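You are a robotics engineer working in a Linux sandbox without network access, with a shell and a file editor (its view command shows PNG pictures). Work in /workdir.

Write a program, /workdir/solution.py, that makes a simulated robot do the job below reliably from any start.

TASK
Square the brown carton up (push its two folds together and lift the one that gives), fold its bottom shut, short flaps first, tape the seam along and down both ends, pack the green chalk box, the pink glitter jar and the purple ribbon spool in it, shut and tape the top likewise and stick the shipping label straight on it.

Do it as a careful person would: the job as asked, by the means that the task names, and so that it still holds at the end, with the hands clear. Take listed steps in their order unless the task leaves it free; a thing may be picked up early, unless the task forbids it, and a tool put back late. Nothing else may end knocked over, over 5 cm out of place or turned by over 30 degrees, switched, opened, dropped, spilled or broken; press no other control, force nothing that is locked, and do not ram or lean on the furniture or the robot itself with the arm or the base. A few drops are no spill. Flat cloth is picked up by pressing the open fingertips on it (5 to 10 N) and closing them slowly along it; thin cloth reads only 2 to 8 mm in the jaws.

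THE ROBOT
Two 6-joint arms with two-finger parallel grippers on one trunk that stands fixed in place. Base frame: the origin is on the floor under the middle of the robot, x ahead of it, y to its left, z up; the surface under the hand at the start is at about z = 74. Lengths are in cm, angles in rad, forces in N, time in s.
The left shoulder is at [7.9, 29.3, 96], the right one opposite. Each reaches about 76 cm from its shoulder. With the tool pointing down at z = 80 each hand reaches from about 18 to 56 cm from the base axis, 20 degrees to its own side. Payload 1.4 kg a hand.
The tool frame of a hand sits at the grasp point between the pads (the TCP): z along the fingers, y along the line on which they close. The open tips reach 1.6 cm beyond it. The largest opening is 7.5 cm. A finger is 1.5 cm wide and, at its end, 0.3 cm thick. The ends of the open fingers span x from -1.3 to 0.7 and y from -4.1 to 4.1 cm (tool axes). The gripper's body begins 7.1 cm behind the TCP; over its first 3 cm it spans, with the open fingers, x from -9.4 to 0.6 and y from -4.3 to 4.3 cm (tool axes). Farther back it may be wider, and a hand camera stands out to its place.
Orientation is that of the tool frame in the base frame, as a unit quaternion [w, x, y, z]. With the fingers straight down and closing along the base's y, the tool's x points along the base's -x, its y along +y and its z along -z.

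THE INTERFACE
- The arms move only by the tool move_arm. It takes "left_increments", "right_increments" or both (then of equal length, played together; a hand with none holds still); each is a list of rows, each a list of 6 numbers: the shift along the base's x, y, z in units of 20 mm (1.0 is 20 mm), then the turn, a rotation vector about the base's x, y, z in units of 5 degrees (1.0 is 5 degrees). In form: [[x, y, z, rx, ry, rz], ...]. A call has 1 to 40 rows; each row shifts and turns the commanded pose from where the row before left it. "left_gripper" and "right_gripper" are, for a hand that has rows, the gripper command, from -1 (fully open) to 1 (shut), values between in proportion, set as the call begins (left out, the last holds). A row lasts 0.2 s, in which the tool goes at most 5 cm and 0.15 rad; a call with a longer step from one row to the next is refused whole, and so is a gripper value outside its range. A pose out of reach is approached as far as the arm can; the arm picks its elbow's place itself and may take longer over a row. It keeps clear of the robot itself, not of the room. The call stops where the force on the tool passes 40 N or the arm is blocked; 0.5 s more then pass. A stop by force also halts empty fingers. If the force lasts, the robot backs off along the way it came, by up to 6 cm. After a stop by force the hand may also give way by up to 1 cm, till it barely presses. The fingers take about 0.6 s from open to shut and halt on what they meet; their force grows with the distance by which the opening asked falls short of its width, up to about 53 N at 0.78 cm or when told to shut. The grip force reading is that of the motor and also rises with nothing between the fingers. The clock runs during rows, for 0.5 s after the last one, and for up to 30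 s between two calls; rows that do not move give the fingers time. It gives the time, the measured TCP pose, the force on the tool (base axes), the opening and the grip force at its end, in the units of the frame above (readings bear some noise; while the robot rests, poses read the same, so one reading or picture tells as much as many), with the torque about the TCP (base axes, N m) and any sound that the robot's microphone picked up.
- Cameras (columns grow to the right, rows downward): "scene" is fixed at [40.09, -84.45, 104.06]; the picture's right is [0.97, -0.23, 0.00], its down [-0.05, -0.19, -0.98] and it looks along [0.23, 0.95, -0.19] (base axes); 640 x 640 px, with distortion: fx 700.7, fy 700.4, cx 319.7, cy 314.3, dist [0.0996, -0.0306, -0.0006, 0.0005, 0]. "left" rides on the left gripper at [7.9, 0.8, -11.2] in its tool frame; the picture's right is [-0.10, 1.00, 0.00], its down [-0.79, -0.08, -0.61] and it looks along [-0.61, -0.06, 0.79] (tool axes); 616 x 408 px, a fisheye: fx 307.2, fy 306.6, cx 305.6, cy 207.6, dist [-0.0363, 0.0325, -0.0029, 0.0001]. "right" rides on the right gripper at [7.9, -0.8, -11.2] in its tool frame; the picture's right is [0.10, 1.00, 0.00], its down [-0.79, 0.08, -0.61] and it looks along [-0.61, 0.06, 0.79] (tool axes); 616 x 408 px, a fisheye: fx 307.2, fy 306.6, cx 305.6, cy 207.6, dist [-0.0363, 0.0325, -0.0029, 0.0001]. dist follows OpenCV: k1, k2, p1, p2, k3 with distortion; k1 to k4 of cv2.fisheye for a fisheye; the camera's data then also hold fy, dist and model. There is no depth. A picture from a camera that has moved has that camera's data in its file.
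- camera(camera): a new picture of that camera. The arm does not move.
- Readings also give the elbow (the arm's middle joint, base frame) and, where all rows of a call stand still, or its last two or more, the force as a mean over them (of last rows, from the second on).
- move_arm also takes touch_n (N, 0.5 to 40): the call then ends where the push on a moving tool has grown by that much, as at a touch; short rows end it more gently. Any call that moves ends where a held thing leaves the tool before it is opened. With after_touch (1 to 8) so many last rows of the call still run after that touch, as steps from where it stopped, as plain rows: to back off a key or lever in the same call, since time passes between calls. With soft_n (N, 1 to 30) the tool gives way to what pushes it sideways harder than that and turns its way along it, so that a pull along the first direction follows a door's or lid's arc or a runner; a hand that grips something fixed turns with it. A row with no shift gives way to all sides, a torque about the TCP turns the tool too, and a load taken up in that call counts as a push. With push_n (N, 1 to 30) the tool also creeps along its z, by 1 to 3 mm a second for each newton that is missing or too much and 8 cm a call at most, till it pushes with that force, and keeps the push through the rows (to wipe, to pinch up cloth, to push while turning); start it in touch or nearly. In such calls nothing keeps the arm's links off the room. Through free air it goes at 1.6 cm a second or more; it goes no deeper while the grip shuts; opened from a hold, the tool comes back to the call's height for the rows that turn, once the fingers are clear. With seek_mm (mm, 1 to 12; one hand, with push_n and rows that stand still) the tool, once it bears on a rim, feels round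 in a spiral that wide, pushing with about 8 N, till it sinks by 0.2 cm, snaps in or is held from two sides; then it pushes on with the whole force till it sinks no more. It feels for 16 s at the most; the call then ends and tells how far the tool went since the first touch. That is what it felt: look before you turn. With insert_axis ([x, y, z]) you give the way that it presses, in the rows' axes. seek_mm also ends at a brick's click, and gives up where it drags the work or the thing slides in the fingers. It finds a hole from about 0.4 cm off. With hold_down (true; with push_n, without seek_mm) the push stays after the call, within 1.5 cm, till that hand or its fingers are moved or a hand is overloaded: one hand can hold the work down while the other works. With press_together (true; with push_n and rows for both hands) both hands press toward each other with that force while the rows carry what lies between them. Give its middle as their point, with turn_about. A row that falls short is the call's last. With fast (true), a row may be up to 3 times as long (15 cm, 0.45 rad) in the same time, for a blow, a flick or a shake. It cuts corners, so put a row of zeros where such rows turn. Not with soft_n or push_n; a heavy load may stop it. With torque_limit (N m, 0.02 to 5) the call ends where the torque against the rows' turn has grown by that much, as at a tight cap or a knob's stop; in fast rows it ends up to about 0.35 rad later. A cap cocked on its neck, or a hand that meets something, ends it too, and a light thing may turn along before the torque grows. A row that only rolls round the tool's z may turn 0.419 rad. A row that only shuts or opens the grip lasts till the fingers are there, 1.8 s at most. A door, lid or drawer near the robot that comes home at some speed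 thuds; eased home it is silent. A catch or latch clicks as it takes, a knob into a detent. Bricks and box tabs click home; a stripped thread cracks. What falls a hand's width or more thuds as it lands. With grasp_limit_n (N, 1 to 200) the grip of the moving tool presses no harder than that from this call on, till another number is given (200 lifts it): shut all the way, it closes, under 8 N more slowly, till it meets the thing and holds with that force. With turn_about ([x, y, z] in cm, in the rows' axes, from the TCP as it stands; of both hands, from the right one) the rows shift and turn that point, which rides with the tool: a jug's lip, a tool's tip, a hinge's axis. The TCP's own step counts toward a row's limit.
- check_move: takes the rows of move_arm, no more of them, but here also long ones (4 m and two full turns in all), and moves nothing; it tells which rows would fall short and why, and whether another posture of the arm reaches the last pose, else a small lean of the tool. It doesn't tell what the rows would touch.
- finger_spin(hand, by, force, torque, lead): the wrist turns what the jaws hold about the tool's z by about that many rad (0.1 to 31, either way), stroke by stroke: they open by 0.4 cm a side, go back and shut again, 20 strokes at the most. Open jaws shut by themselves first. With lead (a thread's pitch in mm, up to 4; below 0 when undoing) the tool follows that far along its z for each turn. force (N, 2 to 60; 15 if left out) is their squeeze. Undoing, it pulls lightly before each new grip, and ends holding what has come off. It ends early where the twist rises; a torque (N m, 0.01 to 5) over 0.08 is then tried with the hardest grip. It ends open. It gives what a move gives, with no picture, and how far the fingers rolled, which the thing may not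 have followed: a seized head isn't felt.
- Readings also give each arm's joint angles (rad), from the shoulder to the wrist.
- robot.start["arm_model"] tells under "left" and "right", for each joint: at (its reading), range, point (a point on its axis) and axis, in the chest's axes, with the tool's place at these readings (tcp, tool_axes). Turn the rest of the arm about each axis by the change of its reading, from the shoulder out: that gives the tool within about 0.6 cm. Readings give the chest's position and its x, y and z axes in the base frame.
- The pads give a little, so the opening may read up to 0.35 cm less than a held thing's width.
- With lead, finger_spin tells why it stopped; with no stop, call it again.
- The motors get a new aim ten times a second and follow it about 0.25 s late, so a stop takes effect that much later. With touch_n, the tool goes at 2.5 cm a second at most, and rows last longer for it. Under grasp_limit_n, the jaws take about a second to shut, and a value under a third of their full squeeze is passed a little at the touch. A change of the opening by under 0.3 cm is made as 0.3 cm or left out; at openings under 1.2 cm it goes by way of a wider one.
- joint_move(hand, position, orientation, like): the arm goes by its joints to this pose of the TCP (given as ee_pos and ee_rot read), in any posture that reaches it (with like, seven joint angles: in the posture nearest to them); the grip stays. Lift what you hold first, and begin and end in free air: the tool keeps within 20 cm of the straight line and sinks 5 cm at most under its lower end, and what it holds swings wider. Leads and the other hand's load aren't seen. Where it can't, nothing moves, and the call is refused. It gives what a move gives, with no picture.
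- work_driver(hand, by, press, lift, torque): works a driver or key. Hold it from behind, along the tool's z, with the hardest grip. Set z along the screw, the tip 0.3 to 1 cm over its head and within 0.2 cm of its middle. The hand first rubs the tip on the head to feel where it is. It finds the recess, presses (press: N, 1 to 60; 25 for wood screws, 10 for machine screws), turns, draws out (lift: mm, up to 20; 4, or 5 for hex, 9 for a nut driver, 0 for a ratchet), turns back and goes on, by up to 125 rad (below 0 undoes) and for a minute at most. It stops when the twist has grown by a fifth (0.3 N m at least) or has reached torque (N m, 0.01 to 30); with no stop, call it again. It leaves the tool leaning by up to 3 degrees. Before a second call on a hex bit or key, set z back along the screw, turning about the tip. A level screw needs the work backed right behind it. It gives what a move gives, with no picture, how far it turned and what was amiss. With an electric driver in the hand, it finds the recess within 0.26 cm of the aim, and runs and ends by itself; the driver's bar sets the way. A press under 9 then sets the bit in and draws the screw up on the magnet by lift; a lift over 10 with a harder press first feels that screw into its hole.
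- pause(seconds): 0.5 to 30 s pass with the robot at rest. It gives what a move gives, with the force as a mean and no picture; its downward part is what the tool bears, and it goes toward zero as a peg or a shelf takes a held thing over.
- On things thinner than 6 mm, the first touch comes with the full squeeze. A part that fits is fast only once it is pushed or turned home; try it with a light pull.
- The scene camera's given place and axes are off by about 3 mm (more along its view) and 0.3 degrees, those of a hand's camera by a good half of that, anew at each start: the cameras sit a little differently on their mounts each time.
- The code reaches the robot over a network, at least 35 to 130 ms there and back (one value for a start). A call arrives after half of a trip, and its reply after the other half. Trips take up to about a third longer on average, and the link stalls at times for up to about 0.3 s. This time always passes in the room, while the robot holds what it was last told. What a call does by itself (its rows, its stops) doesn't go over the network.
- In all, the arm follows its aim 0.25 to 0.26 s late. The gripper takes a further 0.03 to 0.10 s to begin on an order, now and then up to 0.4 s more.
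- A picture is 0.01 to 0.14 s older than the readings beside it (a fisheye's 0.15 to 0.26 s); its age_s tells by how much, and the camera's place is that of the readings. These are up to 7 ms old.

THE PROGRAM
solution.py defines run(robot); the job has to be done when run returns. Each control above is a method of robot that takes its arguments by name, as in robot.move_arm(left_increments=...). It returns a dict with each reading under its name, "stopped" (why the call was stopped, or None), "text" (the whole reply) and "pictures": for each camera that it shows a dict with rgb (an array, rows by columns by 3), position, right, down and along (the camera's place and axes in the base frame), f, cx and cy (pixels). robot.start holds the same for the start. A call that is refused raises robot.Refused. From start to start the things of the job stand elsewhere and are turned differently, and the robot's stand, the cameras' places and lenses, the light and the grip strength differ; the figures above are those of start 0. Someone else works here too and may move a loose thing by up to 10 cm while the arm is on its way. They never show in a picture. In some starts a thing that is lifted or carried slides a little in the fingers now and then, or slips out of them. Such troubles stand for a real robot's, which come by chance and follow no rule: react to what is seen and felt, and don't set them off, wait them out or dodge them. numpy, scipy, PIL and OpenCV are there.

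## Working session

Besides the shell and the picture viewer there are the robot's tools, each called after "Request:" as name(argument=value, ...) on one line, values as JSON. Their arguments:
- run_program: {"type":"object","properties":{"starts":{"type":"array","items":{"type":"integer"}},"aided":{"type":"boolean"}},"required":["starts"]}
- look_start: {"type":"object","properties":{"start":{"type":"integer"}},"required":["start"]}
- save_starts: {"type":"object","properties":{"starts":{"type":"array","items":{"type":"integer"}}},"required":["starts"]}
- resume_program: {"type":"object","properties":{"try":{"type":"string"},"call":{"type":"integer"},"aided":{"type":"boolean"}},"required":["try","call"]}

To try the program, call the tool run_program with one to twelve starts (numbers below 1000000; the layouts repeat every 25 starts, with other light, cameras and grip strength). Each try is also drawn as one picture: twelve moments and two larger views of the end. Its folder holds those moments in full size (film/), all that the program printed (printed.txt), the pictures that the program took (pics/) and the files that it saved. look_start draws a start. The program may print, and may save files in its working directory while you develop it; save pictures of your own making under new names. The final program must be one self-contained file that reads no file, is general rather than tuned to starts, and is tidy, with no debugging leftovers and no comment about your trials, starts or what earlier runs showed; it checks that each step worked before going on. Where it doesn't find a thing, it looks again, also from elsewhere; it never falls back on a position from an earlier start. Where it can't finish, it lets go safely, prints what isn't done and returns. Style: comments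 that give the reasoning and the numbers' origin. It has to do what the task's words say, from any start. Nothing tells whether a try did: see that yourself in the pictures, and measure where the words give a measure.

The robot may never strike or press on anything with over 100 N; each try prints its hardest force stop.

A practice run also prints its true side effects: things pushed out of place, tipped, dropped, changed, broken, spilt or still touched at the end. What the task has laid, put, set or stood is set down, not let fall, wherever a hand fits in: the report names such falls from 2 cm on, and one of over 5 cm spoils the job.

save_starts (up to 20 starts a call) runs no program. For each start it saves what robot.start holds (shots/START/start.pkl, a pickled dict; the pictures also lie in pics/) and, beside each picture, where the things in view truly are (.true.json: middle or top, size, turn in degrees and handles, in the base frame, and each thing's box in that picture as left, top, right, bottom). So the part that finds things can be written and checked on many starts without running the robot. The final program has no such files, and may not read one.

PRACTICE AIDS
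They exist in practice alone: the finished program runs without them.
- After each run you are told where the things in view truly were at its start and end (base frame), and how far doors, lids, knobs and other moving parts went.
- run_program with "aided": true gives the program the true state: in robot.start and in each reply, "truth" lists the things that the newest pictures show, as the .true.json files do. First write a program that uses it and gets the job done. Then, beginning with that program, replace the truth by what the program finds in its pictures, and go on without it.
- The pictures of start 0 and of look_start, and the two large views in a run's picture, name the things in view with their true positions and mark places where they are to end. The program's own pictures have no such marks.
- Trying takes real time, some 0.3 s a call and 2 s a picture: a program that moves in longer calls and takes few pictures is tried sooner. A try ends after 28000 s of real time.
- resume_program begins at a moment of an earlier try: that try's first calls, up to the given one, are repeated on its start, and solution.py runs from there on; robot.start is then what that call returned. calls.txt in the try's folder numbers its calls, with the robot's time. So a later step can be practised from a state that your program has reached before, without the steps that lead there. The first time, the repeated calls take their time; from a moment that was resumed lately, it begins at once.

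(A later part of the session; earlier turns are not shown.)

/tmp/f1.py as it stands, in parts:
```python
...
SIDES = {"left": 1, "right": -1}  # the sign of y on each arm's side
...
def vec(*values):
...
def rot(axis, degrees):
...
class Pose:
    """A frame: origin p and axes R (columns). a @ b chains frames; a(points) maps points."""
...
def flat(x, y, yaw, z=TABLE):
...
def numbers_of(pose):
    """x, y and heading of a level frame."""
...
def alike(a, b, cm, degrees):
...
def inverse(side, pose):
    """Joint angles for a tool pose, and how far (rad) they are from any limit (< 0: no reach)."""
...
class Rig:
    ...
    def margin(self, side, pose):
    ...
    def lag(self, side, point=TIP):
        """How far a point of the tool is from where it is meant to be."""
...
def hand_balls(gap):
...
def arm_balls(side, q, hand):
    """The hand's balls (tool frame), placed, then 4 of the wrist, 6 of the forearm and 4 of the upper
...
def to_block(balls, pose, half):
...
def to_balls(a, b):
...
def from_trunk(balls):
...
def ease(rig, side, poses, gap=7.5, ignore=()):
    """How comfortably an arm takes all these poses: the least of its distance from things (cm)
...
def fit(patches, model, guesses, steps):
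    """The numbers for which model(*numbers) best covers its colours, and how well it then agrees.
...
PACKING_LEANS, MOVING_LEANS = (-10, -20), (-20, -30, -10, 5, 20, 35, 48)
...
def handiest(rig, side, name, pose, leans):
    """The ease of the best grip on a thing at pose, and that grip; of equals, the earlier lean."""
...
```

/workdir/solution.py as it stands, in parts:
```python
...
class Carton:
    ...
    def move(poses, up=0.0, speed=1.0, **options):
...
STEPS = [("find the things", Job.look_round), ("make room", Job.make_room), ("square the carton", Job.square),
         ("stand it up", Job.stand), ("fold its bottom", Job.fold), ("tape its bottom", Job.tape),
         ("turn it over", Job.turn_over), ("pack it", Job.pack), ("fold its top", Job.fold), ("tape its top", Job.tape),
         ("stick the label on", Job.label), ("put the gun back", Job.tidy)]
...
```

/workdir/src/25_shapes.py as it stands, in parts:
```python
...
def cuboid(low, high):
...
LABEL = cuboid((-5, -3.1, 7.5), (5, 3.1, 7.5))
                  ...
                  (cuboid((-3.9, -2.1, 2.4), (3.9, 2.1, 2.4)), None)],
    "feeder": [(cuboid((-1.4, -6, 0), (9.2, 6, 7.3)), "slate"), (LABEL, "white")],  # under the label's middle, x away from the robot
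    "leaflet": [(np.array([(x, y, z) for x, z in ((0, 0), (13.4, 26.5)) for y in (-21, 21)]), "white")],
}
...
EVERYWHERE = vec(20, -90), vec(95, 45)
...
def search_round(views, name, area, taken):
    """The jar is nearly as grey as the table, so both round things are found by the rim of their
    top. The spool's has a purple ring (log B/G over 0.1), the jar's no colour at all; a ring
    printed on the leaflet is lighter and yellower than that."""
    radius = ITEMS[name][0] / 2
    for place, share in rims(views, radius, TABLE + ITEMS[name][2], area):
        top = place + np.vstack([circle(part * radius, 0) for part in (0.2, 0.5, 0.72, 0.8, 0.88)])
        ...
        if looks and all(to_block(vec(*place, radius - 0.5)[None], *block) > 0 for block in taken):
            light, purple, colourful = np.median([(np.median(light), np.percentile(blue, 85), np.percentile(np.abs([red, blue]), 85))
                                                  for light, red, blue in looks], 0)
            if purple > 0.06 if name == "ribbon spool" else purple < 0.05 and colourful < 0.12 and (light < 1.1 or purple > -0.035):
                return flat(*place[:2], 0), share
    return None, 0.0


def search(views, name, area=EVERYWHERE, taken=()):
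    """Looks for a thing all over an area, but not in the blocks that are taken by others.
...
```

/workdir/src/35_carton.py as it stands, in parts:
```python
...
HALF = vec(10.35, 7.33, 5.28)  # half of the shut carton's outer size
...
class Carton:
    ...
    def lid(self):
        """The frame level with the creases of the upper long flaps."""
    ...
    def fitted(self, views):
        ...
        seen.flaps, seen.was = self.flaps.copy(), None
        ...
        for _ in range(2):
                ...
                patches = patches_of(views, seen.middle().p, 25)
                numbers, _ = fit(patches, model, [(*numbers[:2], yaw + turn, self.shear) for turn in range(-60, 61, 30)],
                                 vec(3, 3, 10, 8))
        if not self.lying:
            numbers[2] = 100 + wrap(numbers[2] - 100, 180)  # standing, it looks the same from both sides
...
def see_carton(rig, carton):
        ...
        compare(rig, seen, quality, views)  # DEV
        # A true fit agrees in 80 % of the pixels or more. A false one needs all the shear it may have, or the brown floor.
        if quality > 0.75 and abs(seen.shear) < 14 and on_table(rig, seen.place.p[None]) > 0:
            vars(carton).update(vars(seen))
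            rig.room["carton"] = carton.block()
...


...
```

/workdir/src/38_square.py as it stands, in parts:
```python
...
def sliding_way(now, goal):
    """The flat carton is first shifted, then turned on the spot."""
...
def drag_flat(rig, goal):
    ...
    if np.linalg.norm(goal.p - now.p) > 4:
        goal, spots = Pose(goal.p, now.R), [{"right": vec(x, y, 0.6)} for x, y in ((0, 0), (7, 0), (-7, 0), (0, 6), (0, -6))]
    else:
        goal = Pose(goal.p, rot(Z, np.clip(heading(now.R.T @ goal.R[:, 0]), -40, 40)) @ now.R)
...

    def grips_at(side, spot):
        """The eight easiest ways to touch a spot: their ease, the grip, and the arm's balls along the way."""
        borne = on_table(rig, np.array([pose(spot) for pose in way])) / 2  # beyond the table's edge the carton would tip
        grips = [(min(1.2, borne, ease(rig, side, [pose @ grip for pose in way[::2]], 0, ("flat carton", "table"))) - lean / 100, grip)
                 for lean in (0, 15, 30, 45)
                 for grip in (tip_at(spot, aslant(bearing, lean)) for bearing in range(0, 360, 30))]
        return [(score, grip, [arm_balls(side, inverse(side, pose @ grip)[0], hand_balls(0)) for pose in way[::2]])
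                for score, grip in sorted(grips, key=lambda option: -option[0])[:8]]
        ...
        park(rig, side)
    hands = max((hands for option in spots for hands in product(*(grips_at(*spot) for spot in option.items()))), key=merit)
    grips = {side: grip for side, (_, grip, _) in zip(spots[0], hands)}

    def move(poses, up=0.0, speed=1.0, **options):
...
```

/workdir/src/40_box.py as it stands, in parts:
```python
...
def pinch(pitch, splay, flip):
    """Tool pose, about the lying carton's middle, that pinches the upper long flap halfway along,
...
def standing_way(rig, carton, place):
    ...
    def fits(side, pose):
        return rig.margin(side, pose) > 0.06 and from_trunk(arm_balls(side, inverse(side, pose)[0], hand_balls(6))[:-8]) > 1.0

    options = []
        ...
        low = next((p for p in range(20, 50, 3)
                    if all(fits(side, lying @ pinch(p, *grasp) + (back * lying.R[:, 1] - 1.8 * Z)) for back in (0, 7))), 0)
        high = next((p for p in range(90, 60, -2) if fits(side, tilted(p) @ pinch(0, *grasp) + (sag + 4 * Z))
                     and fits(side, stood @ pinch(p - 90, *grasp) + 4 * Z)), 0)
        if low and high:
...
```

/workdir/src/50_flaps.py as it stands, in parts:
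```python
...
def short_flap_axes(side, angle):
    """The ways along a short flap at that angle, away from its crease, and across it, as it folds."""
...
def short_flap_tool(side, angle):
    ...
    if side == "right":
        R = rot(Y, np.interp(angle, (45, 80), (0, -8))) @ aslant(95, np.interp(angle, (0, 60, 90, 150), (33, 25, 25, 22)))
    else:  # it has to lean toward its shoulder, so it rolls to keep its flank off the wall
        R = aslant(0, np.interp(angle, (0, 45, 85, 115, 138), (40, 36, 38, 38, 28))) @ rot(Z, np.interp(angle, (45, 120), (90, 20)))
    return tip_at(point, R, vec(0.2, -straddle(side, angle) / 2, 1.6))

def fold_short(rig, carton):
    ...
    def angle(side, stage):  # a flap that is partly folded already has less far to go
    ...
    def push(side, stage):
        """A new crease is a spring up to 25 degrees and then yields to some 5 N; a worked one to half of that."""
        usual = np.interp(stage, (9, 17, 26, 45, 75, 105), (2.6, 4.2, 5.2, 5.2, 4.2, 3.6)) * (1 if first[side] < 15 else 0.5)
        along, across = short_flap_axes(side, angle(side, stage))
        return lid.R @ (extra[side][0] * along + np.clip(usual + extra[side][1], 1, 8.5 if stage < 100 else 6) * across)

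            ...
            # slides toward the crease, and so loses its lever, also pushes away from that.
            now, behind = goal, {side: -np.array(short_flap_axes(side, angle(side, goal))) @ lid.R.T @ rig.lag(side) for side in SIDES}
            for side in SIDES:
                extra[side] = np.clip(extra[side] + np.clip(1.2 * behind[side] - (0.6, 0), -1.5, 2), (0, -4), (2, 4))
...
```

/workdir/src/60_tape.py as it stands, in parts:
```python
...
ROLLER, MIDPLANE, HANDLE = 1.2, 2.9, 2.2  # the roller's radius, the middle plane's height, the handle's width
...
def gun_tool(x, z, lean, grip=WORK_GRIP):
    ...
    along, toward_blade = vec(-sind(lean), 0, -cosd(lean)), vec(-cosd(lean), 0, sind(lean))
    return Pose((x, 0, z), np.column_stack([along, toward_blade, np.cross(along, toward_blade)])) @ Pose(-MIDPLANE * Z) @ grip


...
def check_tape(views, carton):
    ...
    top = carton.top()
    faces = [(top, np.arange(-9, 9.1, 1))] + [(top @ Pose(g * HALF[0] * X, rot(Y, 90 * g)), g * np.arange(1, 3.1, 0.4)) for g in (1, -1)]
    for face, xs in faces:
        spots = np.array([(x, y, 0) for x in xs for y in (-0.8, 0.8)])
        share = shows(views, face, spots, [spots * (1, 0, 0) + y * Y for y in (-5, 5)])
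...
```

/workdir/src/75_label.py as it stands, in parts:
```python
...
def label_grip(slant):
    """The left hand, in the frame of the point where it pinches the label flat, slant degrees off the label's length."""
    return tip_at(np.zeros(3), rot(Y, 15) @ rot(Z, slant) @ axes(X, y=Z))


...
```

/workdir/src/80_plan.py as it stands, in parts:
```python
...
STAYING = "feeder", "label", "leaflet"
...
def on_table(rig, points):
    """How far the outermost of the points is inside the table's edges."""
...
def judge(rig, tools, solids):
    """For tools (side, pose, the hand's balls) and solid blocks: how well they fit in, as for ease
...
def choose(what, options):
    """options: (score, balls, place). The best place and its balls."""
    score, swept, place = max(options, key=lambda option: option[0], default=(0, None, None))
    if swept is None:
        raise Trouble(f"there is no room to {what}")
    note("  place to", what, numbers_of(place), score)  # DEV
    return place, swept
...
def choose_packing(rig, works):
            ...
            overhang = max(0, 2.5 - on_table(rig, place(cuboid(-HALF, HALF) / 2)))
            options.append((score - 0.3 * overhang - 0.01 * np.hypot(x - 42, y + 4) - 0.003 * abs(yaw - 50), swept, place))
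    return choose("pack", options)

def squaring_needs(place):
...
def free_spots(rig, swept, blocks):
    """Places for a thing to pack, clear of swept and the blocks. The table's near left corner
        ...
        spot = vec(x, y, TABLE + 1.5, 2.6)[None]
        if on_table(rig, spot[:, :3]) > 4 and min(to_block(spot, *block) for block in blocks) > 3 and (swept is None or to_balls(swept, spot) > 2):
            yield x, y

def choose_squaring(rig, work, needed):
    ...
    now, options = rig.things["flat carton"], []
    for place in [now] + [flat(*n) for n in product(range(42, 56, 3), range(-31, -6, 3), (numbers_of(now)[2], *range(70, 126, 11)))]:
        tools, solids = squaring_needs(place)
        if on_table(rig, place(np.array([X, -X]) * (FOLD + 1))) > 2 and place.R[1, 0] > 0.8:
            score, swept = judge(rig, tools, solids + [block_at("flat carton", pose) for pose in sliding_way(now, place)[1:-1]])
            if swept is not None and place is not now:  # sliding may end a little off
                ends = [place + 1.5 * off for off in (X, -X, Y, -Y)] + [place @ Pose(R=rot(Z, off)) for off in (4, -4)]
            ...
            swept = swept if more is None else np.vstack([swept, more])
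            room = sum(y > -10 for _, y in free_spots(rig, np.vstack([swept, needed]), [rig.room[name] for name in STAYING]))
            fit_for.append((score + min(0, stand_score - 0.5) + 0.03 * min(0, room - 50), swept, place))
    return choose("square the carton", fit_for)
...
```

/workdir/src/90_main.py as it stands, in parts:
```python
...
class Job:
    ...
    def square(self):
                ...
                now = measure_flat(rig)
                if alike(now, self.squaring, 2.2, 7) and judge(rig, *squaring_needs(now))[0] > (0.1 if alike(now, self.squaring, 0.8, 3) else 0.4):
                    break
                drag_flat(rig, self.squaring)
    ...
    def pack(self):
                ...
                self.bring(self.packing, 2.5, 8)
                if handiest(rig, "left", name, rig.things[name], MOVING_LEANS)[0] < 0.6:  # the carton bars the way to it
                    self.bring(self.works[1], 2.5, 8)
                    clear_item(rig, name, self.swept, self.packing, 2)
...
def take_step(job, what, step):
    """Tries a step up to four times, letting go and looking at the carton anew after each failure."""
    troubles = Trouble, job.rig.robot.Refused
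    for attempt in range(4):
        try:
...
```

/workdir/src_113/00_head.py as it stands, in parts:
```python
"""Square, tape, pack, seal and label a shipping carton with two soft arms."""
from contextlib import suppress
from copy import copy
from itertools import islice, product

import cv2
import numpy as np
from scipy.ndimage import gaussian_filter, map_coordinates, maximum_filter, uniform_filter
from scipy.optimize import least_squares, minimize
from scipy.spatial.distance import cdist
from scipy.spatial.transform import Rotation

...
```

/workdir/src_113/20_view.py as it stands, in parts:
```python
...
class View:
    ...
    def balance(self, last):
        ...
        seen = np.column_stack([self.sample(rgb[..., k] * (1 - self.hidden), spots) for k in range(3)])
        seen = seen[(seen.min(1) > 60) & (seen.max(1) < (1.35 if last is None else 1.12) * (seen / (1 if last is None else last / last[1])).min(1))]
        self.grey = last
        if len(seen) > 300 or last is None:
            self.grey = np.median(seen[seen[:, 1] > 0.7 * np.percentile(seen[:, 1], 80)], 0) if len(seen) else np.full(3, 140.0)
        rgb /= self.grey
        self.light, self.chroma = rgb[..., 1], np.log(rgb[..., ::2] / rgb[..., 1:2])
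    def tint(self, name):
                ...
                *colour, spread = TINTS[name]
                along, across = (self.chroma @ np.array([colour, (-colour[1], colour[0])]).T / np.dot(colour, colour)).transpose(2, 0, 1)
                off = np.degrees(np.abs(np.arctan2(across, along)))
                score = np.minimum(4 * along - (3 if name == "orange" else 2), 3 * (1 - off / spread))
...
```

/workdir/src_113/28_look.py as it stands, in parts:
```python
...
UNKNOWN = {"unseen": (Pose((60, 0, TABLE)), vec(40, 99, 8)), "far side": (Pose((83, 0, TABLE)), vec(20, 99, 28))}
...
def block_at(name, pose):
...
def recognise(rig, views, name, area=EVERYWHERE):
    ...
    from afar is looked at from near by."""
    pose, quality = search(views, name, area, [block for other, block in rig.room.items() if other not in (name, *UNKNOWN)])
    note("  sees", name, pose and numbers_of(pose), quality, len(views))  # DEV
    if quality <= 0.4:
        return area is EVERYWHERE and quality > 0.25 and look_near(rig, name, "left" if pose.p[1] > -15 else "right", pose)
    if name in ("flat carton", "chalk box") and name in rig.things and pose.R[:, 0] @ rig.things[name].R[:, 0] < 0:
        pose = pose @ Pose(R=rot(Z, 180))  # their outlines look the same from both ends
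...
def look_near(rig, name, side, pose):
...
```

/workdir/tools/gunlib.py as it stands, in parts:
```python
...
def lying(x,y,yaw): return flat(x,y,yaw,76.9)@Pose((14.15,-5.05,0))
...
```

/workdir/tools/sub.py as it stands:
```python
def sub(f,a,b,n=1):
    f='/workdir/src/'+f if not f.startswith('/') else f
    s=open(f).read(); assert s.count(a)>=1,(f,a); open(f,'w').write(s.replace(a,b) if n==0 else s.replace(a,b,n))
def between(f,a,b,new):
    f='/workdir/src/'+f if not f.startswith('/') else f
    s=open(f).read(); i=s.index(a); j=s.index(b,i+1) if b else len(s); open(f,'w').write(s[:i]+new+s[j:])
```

```bash
cd /workdir; cat > /tmp/w2.py <<'EOF'
exec(open('/workdir/tools/sub.py').read())
sub('20_view.py','''        seen = seen[(seen.min(1) > 60) & (seen.max(1) < (1.35 if last is None else 1.12) * (seen / (1 if last is None else last / last[1])).min(1))]
''','''        # Only spots that are bright and nearly grey count; how nearly, depends on whether the cast is known.
        cast, spread = (1, 1.35) if last is None else (last / last[1], 1.12)
        seen = seen[(seen.min(1) > 60) & (seen.max(1) < spread * (seen / cast).min(1))]
''')
sub('20_view.py','''            self.grey = np.median(seen[seen[:, 1] > 0.7 * np.percentile(seen[:, 1], 80)], 0) if len(seen) else np.full(3, 140.0)
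''','''            seen = seen if len(seen) else np.full((1, 3), 140.0)
            self.grey = np.median(seen[seen[:, 1] > 0.7 * np.percentile(seen[:, 1], 80)], 0)  # shadows left out
''')
sub('20_view.py','''                along, across = (self.chroma @ np.array([colour, (-colour[1], colour[0])]).T / np.dot(colour, colour)).transpose(2, 0, 1)
''','''                basis = np.array([colour, (-colour[1], colour[0])])
                along, across = (self.chroma @ basis.T / np.dot(colour, colour)).transpose(2, 0, 1)
''')
sub('25_shapes.py','''    "feeder": [(cuboid((-1.4, -6, 0), (9.2, 6, 7.3)), "slate"), (LABEL, "white")],  # under the label's middle, x away from the robot
''','''    # The feeder's origin is under the label's middle, with x away from the robot.
    "feeder": [(cuboid((-1.4, -6, 0), (9.2, 6, 7.3)), "slate"), (LABEL, "white")],
''')
sub('25_shapes.py','''            light, purple, colourful = np.median([(np.median(light), np.percentile(blue, 85), np.percentile(np.abs([red, blue]), 85))
                                                  for light, red, blue in looks], 0)
            if purple > 0.06 if name == "ribbon spool" else purple < 0.05 and colourful < 0.12 and (light < 1.1 or purple > -0.035):
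''','''            light, purple, colourful = np.median(
                [(np.median(light), np.percentile(blue, 85), np.percentile(np.abs([red, blue]), 85))
                 for light, red, blue in looks], 0)
            grey = purple < 0.05 and colourful < 0.12 and (light < 1.1 or purple > -0.035)
            if purple > 0.06 if name == "ribbon spool" else grey:
''')
sub('28_look.py','''    pose, quality = search(views, name, area, [block for other, block in rig.room.items() if other not in (name, *UNKNOWN)])
''','''    taken = [block for other, block in rig.room.items() if other not in (name, *UNKNOWN)]
    pose, quality = search(views, name, area, taken)
''')
sub('28_look.py','''        return area is EVERYWHERE and quality > 0.25 and look_near(rig, name, "left" if pose.p[1] > -15 else "right", pose)
''','''        doubtful = area is EVERYWHERE and quality > 0.25
        return doubtful and look_near(rig, name, "left" if pose.p[1] > -15 else "right", pose)
''')
sub('35_carton.py','''                numbers, _ = fit(patches, model, [(*numbers[:2], yaw + turn, self.shear) for turn in range(-60, 61, 30)],
                                 vec(3, 3, 10, 8))
''','''                guesses = [(*numbers[:2], yaw + turn, self.shear) for turn in range(-60, 61, 30)]
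                numbers, _ = fit(patches, model, guesses, vec(3, 3, 10, 8))
''')
sub('35_carton.py','''        # A true fit agrees in 80 % of the pixels or more. A false one needs all the shear it may have, or the brown floor.
''','''        # A true fit agrees in 80 % of the pixels or more. A false one needs all the shear
        # that it may have, or lies on the floor, which is as brown as the card.
''')
sub('38_square.py','''        goal, spots = Pose(goal.p, now.R), [{"right": vec(x, y, 0.6)} for x, y in ((0, 0), (7, 0), (-7, 0), (0, 6), (0, -6))]
''','''        goal = Pose(goal.p, now.R)
        spots = [{"right": vec(x, y, 0.6)} for x, y in ((0, 0), (7, 0), (-7, 0), (0, 6), (0, -6))]
''')
sub('38_square.py','''        borne = on_table(rig, np.array([pose(spot) for pose in way])) / 2  # beyond the table's edge the carton would tip
        grips = [(min(1.2, borne, ease(rig, side, [pose @ grip for pose in way[::2]], 0, ("flat carton", "table"))) - lean / 100, grip)
                 for lean in (0, 15, 30, 45)
                 for grip in (tip_at(spot, aslant(bearing, lean)) for bearing in range(0, 360, 30))]
''','''        # Pressed beyond the table's edge, the carton would tip.
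        borne, grips = on_table(rig, np.array([pose(spot) for pose in way])) / 2, []
        for lean, bearing in product((0, 15, 30, 45), range(0, 360, 30)):
            grip = tip_at(spot, aslant(bearing, lean))
            score = ease(rig, side, [pose @ grip for pose in way[::2]], 0, ("flat carton", "table"))
            grips.append((min(1.2, borne, score) - lean / 100, grip))
''')
sub('38_square.py','''    hands = max((hands for option in spots for hands in product(*(grips_at(*spot) for spot in option.items()))), key=merit)
''','''    hands = max((hands for option in spots for hands in product(*(grips_at(*spot) for spot in option.items()))),
                key=merit)
''')
sub('40_box.py','''        return rig.margin(side, pose) > 0.06 and from_trunk(arm_balls(side, inverse(side, pose)[0], hand_balls(6))[:-8]) > 1.0
''','''        return (rig.margin(side, pose) > 0.06
                and from_trunk(arm_balls(side, inverse(side, pose)[0], hand_balls(6))[:-8]) > 1.0)
''')
sub('40_box.py','''                    if all(fits(side, lying @ pinch(p, *grasp) + (back * lying.R[:, 1] - 1.8 * Z)) for back in (0, 7))), 0)
''','''                    if all(fits(side, lying @ pinch(p, *grasp) + (back * lying.R[:, 1] - 1.8 * Z))
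                           for back in (0, 7))), 0)
''')
sub('50_flaps.py','''        R = rot(Y, np.interp(angle, (45, 80), (0, -8))) @ aslant(95, np.interp(angle, (0, 60, 90, 150), (33, 25, 25, 22)))
''','''        lean = np.interp(angle, (0, 60, 90, 150), (33, 25, 25, 22))
        R = rot(Y, np.interp(angle, (45, 80), (0, -8))) @ aslant(95, lean)
''')
sub('50_flaps.py','''        R = aslant(0, np.interp(angle, (0, 45, 85, 115, 138), (40, 36, 38, 38, 28))) @ rot(Z, np.interp(angle, (45, 120), (90, 20)))
''','''        lean = np.interp(angle, (0, 45, 85, 115, 138), (40, 36, 38, 38, 28))
        R = aslant(0, lean) @ rot(Z, np.interp(angle, (45, 120), (90, 20)))
''')
sub('50_flaps.py','''        usual = np.interp(stage, (9, 17, 26, 45, 75, 105), (2.6, 4.2, 5.2, 5.2, 4.2, 3.6)) * (1 if first[side] < 15 else 0.5)
''','''        usual = np.interp(stage, (9, 17, 26, 45, 75, 105), (2.6, 4.2, 5.2, 5.2, 4.2, 3.6))
        usual *= 1 if first[side] < 15 else 0.5
''')
sub('50_flaps.py','''            now, behind = goal, {side: -np.array(short_flap_axes(side, angle(side, goal))) @ lid.R.T @ rig.lag(side) for side in SIDES}
''','''            now = goal
            behind = {side: -np.array(short_flap_axes(side, angle(side, goal))) @ lid.R.T @ rig.lag(side)
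                      for side in SIDES}
''')
sub('60_tape.py','''    return Pose((x, 0, z), np.column_stack([along, toward_blade, np.cross(along, toward_blade)])) @ Pose(-MIDPLANE * Z) @ grip
''','''    roller = Pose((x, 0, z), np.column_stack([along, toward_blade, np.cross(along, toward_blade)]))
    return roller @ Pose(-MIDPLANE * Z) @ grip
''')
sub('60_tape.py','''    faces = [(top, np.arange(-9, 9.1, 1))] + [(top @ Pose(g * HALF[0] * X, rot(Y, 90 * g)), g * np.arange(1, 3.1, 0.4)) for g in (1, -1)]
''','''    faces = [(top, np.arange(-9, 9.1, 1))]
    faces += [(top @ Pose(g * HALF[0] * X, rot(Y, 90 * g)), g * np.arange(1, 3.1, 0.4)) for g in (1, -1)]
''')
sub('75_label.py','''    """The left hand, in the frame of the point where it pinches the label flat, slant degrees off the label's length."""
''','''    """The left hand, in the frame of the point where it pinches the label flat, slant degrees
    off the label's length."""
''')
sub('80_plan.py','''            options.append((score - 0.3 * overhang - 0.01 * np.hypot(x - 42, y + 4) - 0.003 * abs(yaw - 50), swept, place))
''','''            score = score - 0.3 * overhang - 0.01 * np.hypot(x - 42, y + 4) - 0.003 * abs(yaw - 50)
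            options.append((score, swept, place))
''')
sub('80_plan.py','''        if on_table(rig, spot[:, :3]) > 4 and min(to_block(spot, *block) for block in blocks) > 3 and (swept is None or to_balls(swept, spot) > 2):
''','''        if (on_table(rig, spot[:, :3]) > 4 and min(to_block(spot, *block) for block in blocks) > 3
                and (swept is None or to_balls(swept, spot) > 2)):
''')
sub('80_plan.py','''    for place in [now] + [flat(*n) for n in product(range(42, 56, 3), range(-31, -6, 3), (numbers_of(now)[2], *range(70, 126, 11)))]:
''','''    grid = product(range(42, 56, 3), range(-31, -6, 3), (numbers_of(now)[2], *range(70, 126, 11)))
    for place in [now] + [flat(*numbers) for numbers in grid]:
''')
sub('80_plan.py','''            score, swept = judge(rig, tools, solids + [block_at("flat carton", pose) for pose in sliding_way(now, place)[1:-1]])
''','''            solids += [block_at("flat carton", pose) for pose in sliding_way(now, place)[1:-1]]
            score, swept = judge(rig, tools, solids)
''')
sub('80_plan.py','''            room = sum(y > -10 for _, y in free_spots(rig, np.vstack([swept, needed]), [rig.room[name] for name in STAYING]))
''','''            spots = free_spots(rig, np.vstack([swept, needed]), [rig.room[name] for name in STAYING])
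            room = sum(y > -10 for _, y in spots)
''')
sub('80_plan.py','''    score, swept, place = max(options, key=lambda option: option[0], default=(0, None, None))
''','''    _, swept, place = max(options, key=lambda option: option[0], default=(0, None, None))
''')
sub('80_plan.py','numbers_of(place), score)  # DEV','numbers_of(place), _)  # DEV')
sub('90_main.py','''                if alike(now, self.squaring, 2.2, 7) and judge(rig, *squaring_needs(now))[0] > (0.1 if alike(now, self.squaring, 0.8, 3) else 0.4):
''','''                least = 0.1 if alike(now, self.squaring, 0.8, 3) else 0.4  # sliding gets it no nearer than that
                if alike(now, self.squaring, 2.2, 7) and judge(rig, *squaring_needs(now))[0] > least:
''')
sub('90_main.py','''                if handiest(rig, "left", name, rig.things[name], MOVING_LEANS)[0] < 0.6:  # the carton bars the way to it
''','''                if handiest(rig, "left", name, rig.things[name], MOVING_LEANS)[0] < 0.6:  # the carton bars the way
''')
sub('90_main.py','''    troubles = Trouble, job.rig.robot.Refused
''','''    # A fit or a choice that has nothing to go on raises one of the last three.
    troubles = Trouble, job.rig.robot.Refused, ValueError, LookupError, cv2.error
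''')
EOF
python3 /tmp/w2.py; ./final.py /tmp/f2.py; for f in src/[0-9]*.py; do awk -v f=$f 'length($0)>120 && !/# DEV$/ {print f":"NR": "$0}' $f; done; diff /tmp/f0.py /tmp/f1.py | grep '^>' | cut -c1-125 | head -100
```

```text
undefined set()
unused set()
attrs never read set()
2727 lines; 0 over 120
>                       + [(-7.5, 0, -10, 2.0), (1, 0, -12.5, 1), (3.5, 0, -12.5, 1), (6, 0, -12.5, 1),
>                          (8.7, 0, -12.2, 2.0)])
>     links = np.vstack([motor, np.linspace(hub, wrist, 3), np.linspace(end, elbow, 7)[1:],
>                        np.linspace(elbow, shoulder, 6)[1:-1]])
>         for q in route(clearances(rig, side, gap), inverse(side, here)[0], inverse(side, pose)[0],
>                        (raised(here), raised(pose)), berth):
>             cv2.fillConvexPoly(canvas, cv2.convexHull((16 * pixels).astype(np.int32)),
>                                colours.index(colour) + 1, shift=4)
>         return sum(cv2.mean(self.tint(colour), mask)[0] * cv2.countNonZero(mask)
>                    for colour, mask in self.masks(parts).items())
>     best = min((improve(start, 1, 15) for start in sorted(np.divide(guesses, steps), key=cost)[:6]),
>                key=lambda found: found[0])[1]
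>     views = sorted((view for view in views if shown[view] > 0.4),
>                    key=lambda view: np.linalg.norm(view.pose.p - centre) / shown[view] ** 2)
>         light, seen = (cv2.remap(channel, source, None, cv2.INTER_LINEAR)
>                        for channel in (view.light, 1 - view.hidden.astype(np.float32)))
>     return peaks(fine(knots).astype(float), gaussian_filter(total / (0.3 + round_ring(cover)), 1.5),
>                  radius / step, 0.2)[:8]
>     "chalk box": [(cuboid((-4.4, -2.6, 0), (4.4, 2.6, 2.4)), "green"),
>                   (cuboid((-3.9, -2.1, 2.4), (3.9, 2.1, 2.4)), None)],
> CLUES = {"flat carton": ("card", (0, 0, 1), 24, (0, 45, 90, 135)),
>          "gun": ("orange", (-10.5, 6.2, 4.5), 10, range(0, 360, 5)),
>          "chalk box": ("green", (0, 0, 1.8), 7, (0, 45, 90, 135)),
>          "feeder": ("slate", (4, 0, 5), 12, (-40, 0, 40)),
> BLOCKS = {"flat carton": (Pose((0, 0, 0.65)), vec(17, 12.1, 0.65)),
>           "gun": (Pose((-14.2, 5.1, 2.9)), vec(15.7, 6.6, 2.9)),
>                 sheets.append([out + g * (side - 0.65 * unit(side)) + end * crease * Z + t * flap
>                                for g in (1, -1) for t in (0, 1)])
>                 numbers, _ = fit(patches, model, [(*numbers[:2], yaw + turn, self.shear) for turn in range(-60, 61, 30)],
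>                                  vec(3, 3, 10, 8))
>     hands = [outlooks(rig, side, carton.middle().p, (37, 45), (35, 55), ["carton"])
>              for side in SIDES if not rig.arms[side].holds]
>         seen, quality = max((guess.fitted(views) for guess in (carton, carton.was) if guess),
>                             key=lambda found: found[1])
>     views = [view for side in SIDES
>              for view in islice(outlooks(rig, side, carton.p, (32, 40, 48), through=["flat carton"]), 1)]
>             return np.concatenate([((view.project(flat(*numbers)(points)) - pixels) * normals).sum(1)
>                                    for view, (points, pixels, normals) in matches])
>                  for lean in (0, 15, 30, 45)
>                  for grip in (tip_at(spot, aslant(bearing, lean)) for bearing in range(0, 360, 30))]
>         paths = {side: rig.line(side, *[pose @ grip + up * Z for pose in poses], speed=speed, spin=0.06)
>                  for side, grip in grips.items()}
>         rig.play({side: [path[k * len(path) // count] for k in range(count)] for side, path in paths.items()},
>                  **options)
>         rig.play({side: rig.line(side, flat_carton @ fold_tool(side, x[side], z[side]), speed=0.4) for side in SIDES},
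>                  **options)
>         rig.play({"right": path, "left": [rig.aim("left")]},
>                  pushes={"right": force, "left": backed * (-(force @ u) * u - 2 * Z)})
>     rig.play({side: [rig.aim(side)] * 5 for side in SIDES},
>              pushes={"left": -16 * u - 3 * Z, "right": 15 * u - Z}, rest=2)
>     return Pose(vec(0, CREASE, 7.15) - 3.5 * lean,
>                 axes(X * cosd(splay) + lean * sind(splay), y=flip * np.cross(lean, X)))
>         low = next((p for p in range(20, 50, 3)
>                     if all(fits(side, lying @ pinch(p, *grasp) + (back * lying.R[:, 1] - 1.8 * Z)) for back in (0, 7))), 0)
>     return [Pose((x, 7.15, height + FLAP - 2.3), aslant(bearing, lean))
>             for lean in (0, 10, -10, 20, -20) for x in (0, -4, 4) for bearing in (0, 180)]
>             rig.play({side: [at(side, stage) for stage in stages] for side in SIDES}, gaps(goal),
>                      {side: push(side, goal) for side in SIDES})
>     rig.play({side: rig.line(side, eased(rig, side, rig.aim(side) + (3 * Z - 5 * rig.aim(side).R[:, 2])))
>               for side in SIDES})
>     lean = next((lean for lean in range(28, 36, 2)
>                  if all(rig.margin("left", lid @ holding_tool(z, lean)) > 0.1 for z in (2, 7.5))), 36)
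>             pixels, normals, sharp = view.edges(channel, gun(rim), ring @ gun.R.T, np.cross(Z, ring) @ gun.R.T,
>                                                 reach, 0.1)
>         numbers = least_squares(lambda numbers: np.r_[misses(numbers), reach * numbers * (0, 1, 1, 0.03)],
>                                 numbers, loss="soft_l1").x
>         rig.play({"right": rig.line("right", top @ gun_tool(x, z, lean, grip), speed=0.5, spin=0.05),
>                   "left": [rig.aim("left")]},
>     return max(((min(0.8, score, to_block(swept, place + HALF[2] * Z, HALF) / 2,
>                      4 * rig.margin("left", laying @ label_grip(slant))), slant)
>     left = [*(long_flap_tool(g, angle) for g in (1, -1) for angle in (0, 76)),
>             BRACE, holding_tool(0, 34), holding_tool(7.5, 34)]
>     tools += [("right", lid @ gun_tool(*at), with_gun)
>               for at in ((-15, TAIL, -10), (-AT_WALL, 1, -10), (AT_WALL, TAIL, 55), (15, 3, 27))]
>             tools += [(side, pose @ pivot_grip(side, carton.lying, out), hand)
>                       for side in SIDES for pose in turning_way(carton, place)[::3] for out in (0, 3)]
>             tools += [("right", max((pose @ grip for grip in flap_grips(HALF[2] + CREASE)[::5]),
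>                                     key=lambda tool: rig.margin("right", tool)), hand)
>     tools = [("left", place @ fold_tool("left", FOLD + out, up), hand_balls(0))
>              for out, up in ((0, 0), (0.9, -0.5), (0.9, 3.5), (4, 1), (8, 10))]
>     for x, y in sorted(product(range(24, 62, 2), range(-24, 46, 2)),
>                        key=lambda at: np.hypot(at[0] - max(corner[0], 32), at[1] - min(corner[1], 32))):
>             strain = max(np.abs(torques(side, inverse(side, pose)[0], 16 * place.R[:, 0], TIP) / STIFFNESS)[:4].max()
>                          for side, pose, _ in tools[::5])
>         score, more = judge(rig, [("right", place @ grip + h * Z, hand_balls(6)) for grip in grips for h in (0, 5)],
>                             [block_at("gun", place)])
>         return next((place for least in range(3, grade(rig.things[name]), -1)
>                      for place in places(side, grip, least)), None)
>             grips = [other for other in CARRY_GRIPS if other is grip
>                      or min(rig.margin("right", place @ other) for place in (rig.things["gun"], self.stage)) > 0.15]
>             aside, _ = choose("lay the gun aside",
>                               both or [option for grip in grips for option in gun_places(rig, everything, [grip])])
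```

```bash
cd /workdir; cat > /tmp/w3.py <<'EOF'
exec(open('/workdir/tools/sub.py').read())
sub('00_head.py','''"""Square, tape, pack, seal and label a shipping carton with two soft arms."""
''','''"""Square, tape, pack, seal and label a shipping carton with two soft arms.

The arms' readings are some degrees off and their force readings are mostly friction. So both
arms are first calibrated on the flat carton's outline; from then on a push is made by
commanding the give that it takes, and a touch is told by how far the tool lags. Every thing
is found by fitting its shape to the pictures, and looked at again after each move.

Lengths are in cm and forces in N. Joint angles are in rad, all other angles in degrees.
The steps of the job are listed in STEPS, at the end.
"""
''')
EOF
python3 /tmp/w3.py; ./final.py; grep -n -i -E "trial|start [0-9]|run [0-9]|earlier|debug|DEV|truth|open\(" solution.py
```

```text
undefined set()
unused set()
attrs never read set()
2736 lines; 0 over 120
2070:    """The strip must lie on both flaps all along, and run 3 cm down the ends, as far as these are in view."""
2113:    """The ease of the best grip on a thing at pose, and that grip; of equals, the earlier lean."""
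```

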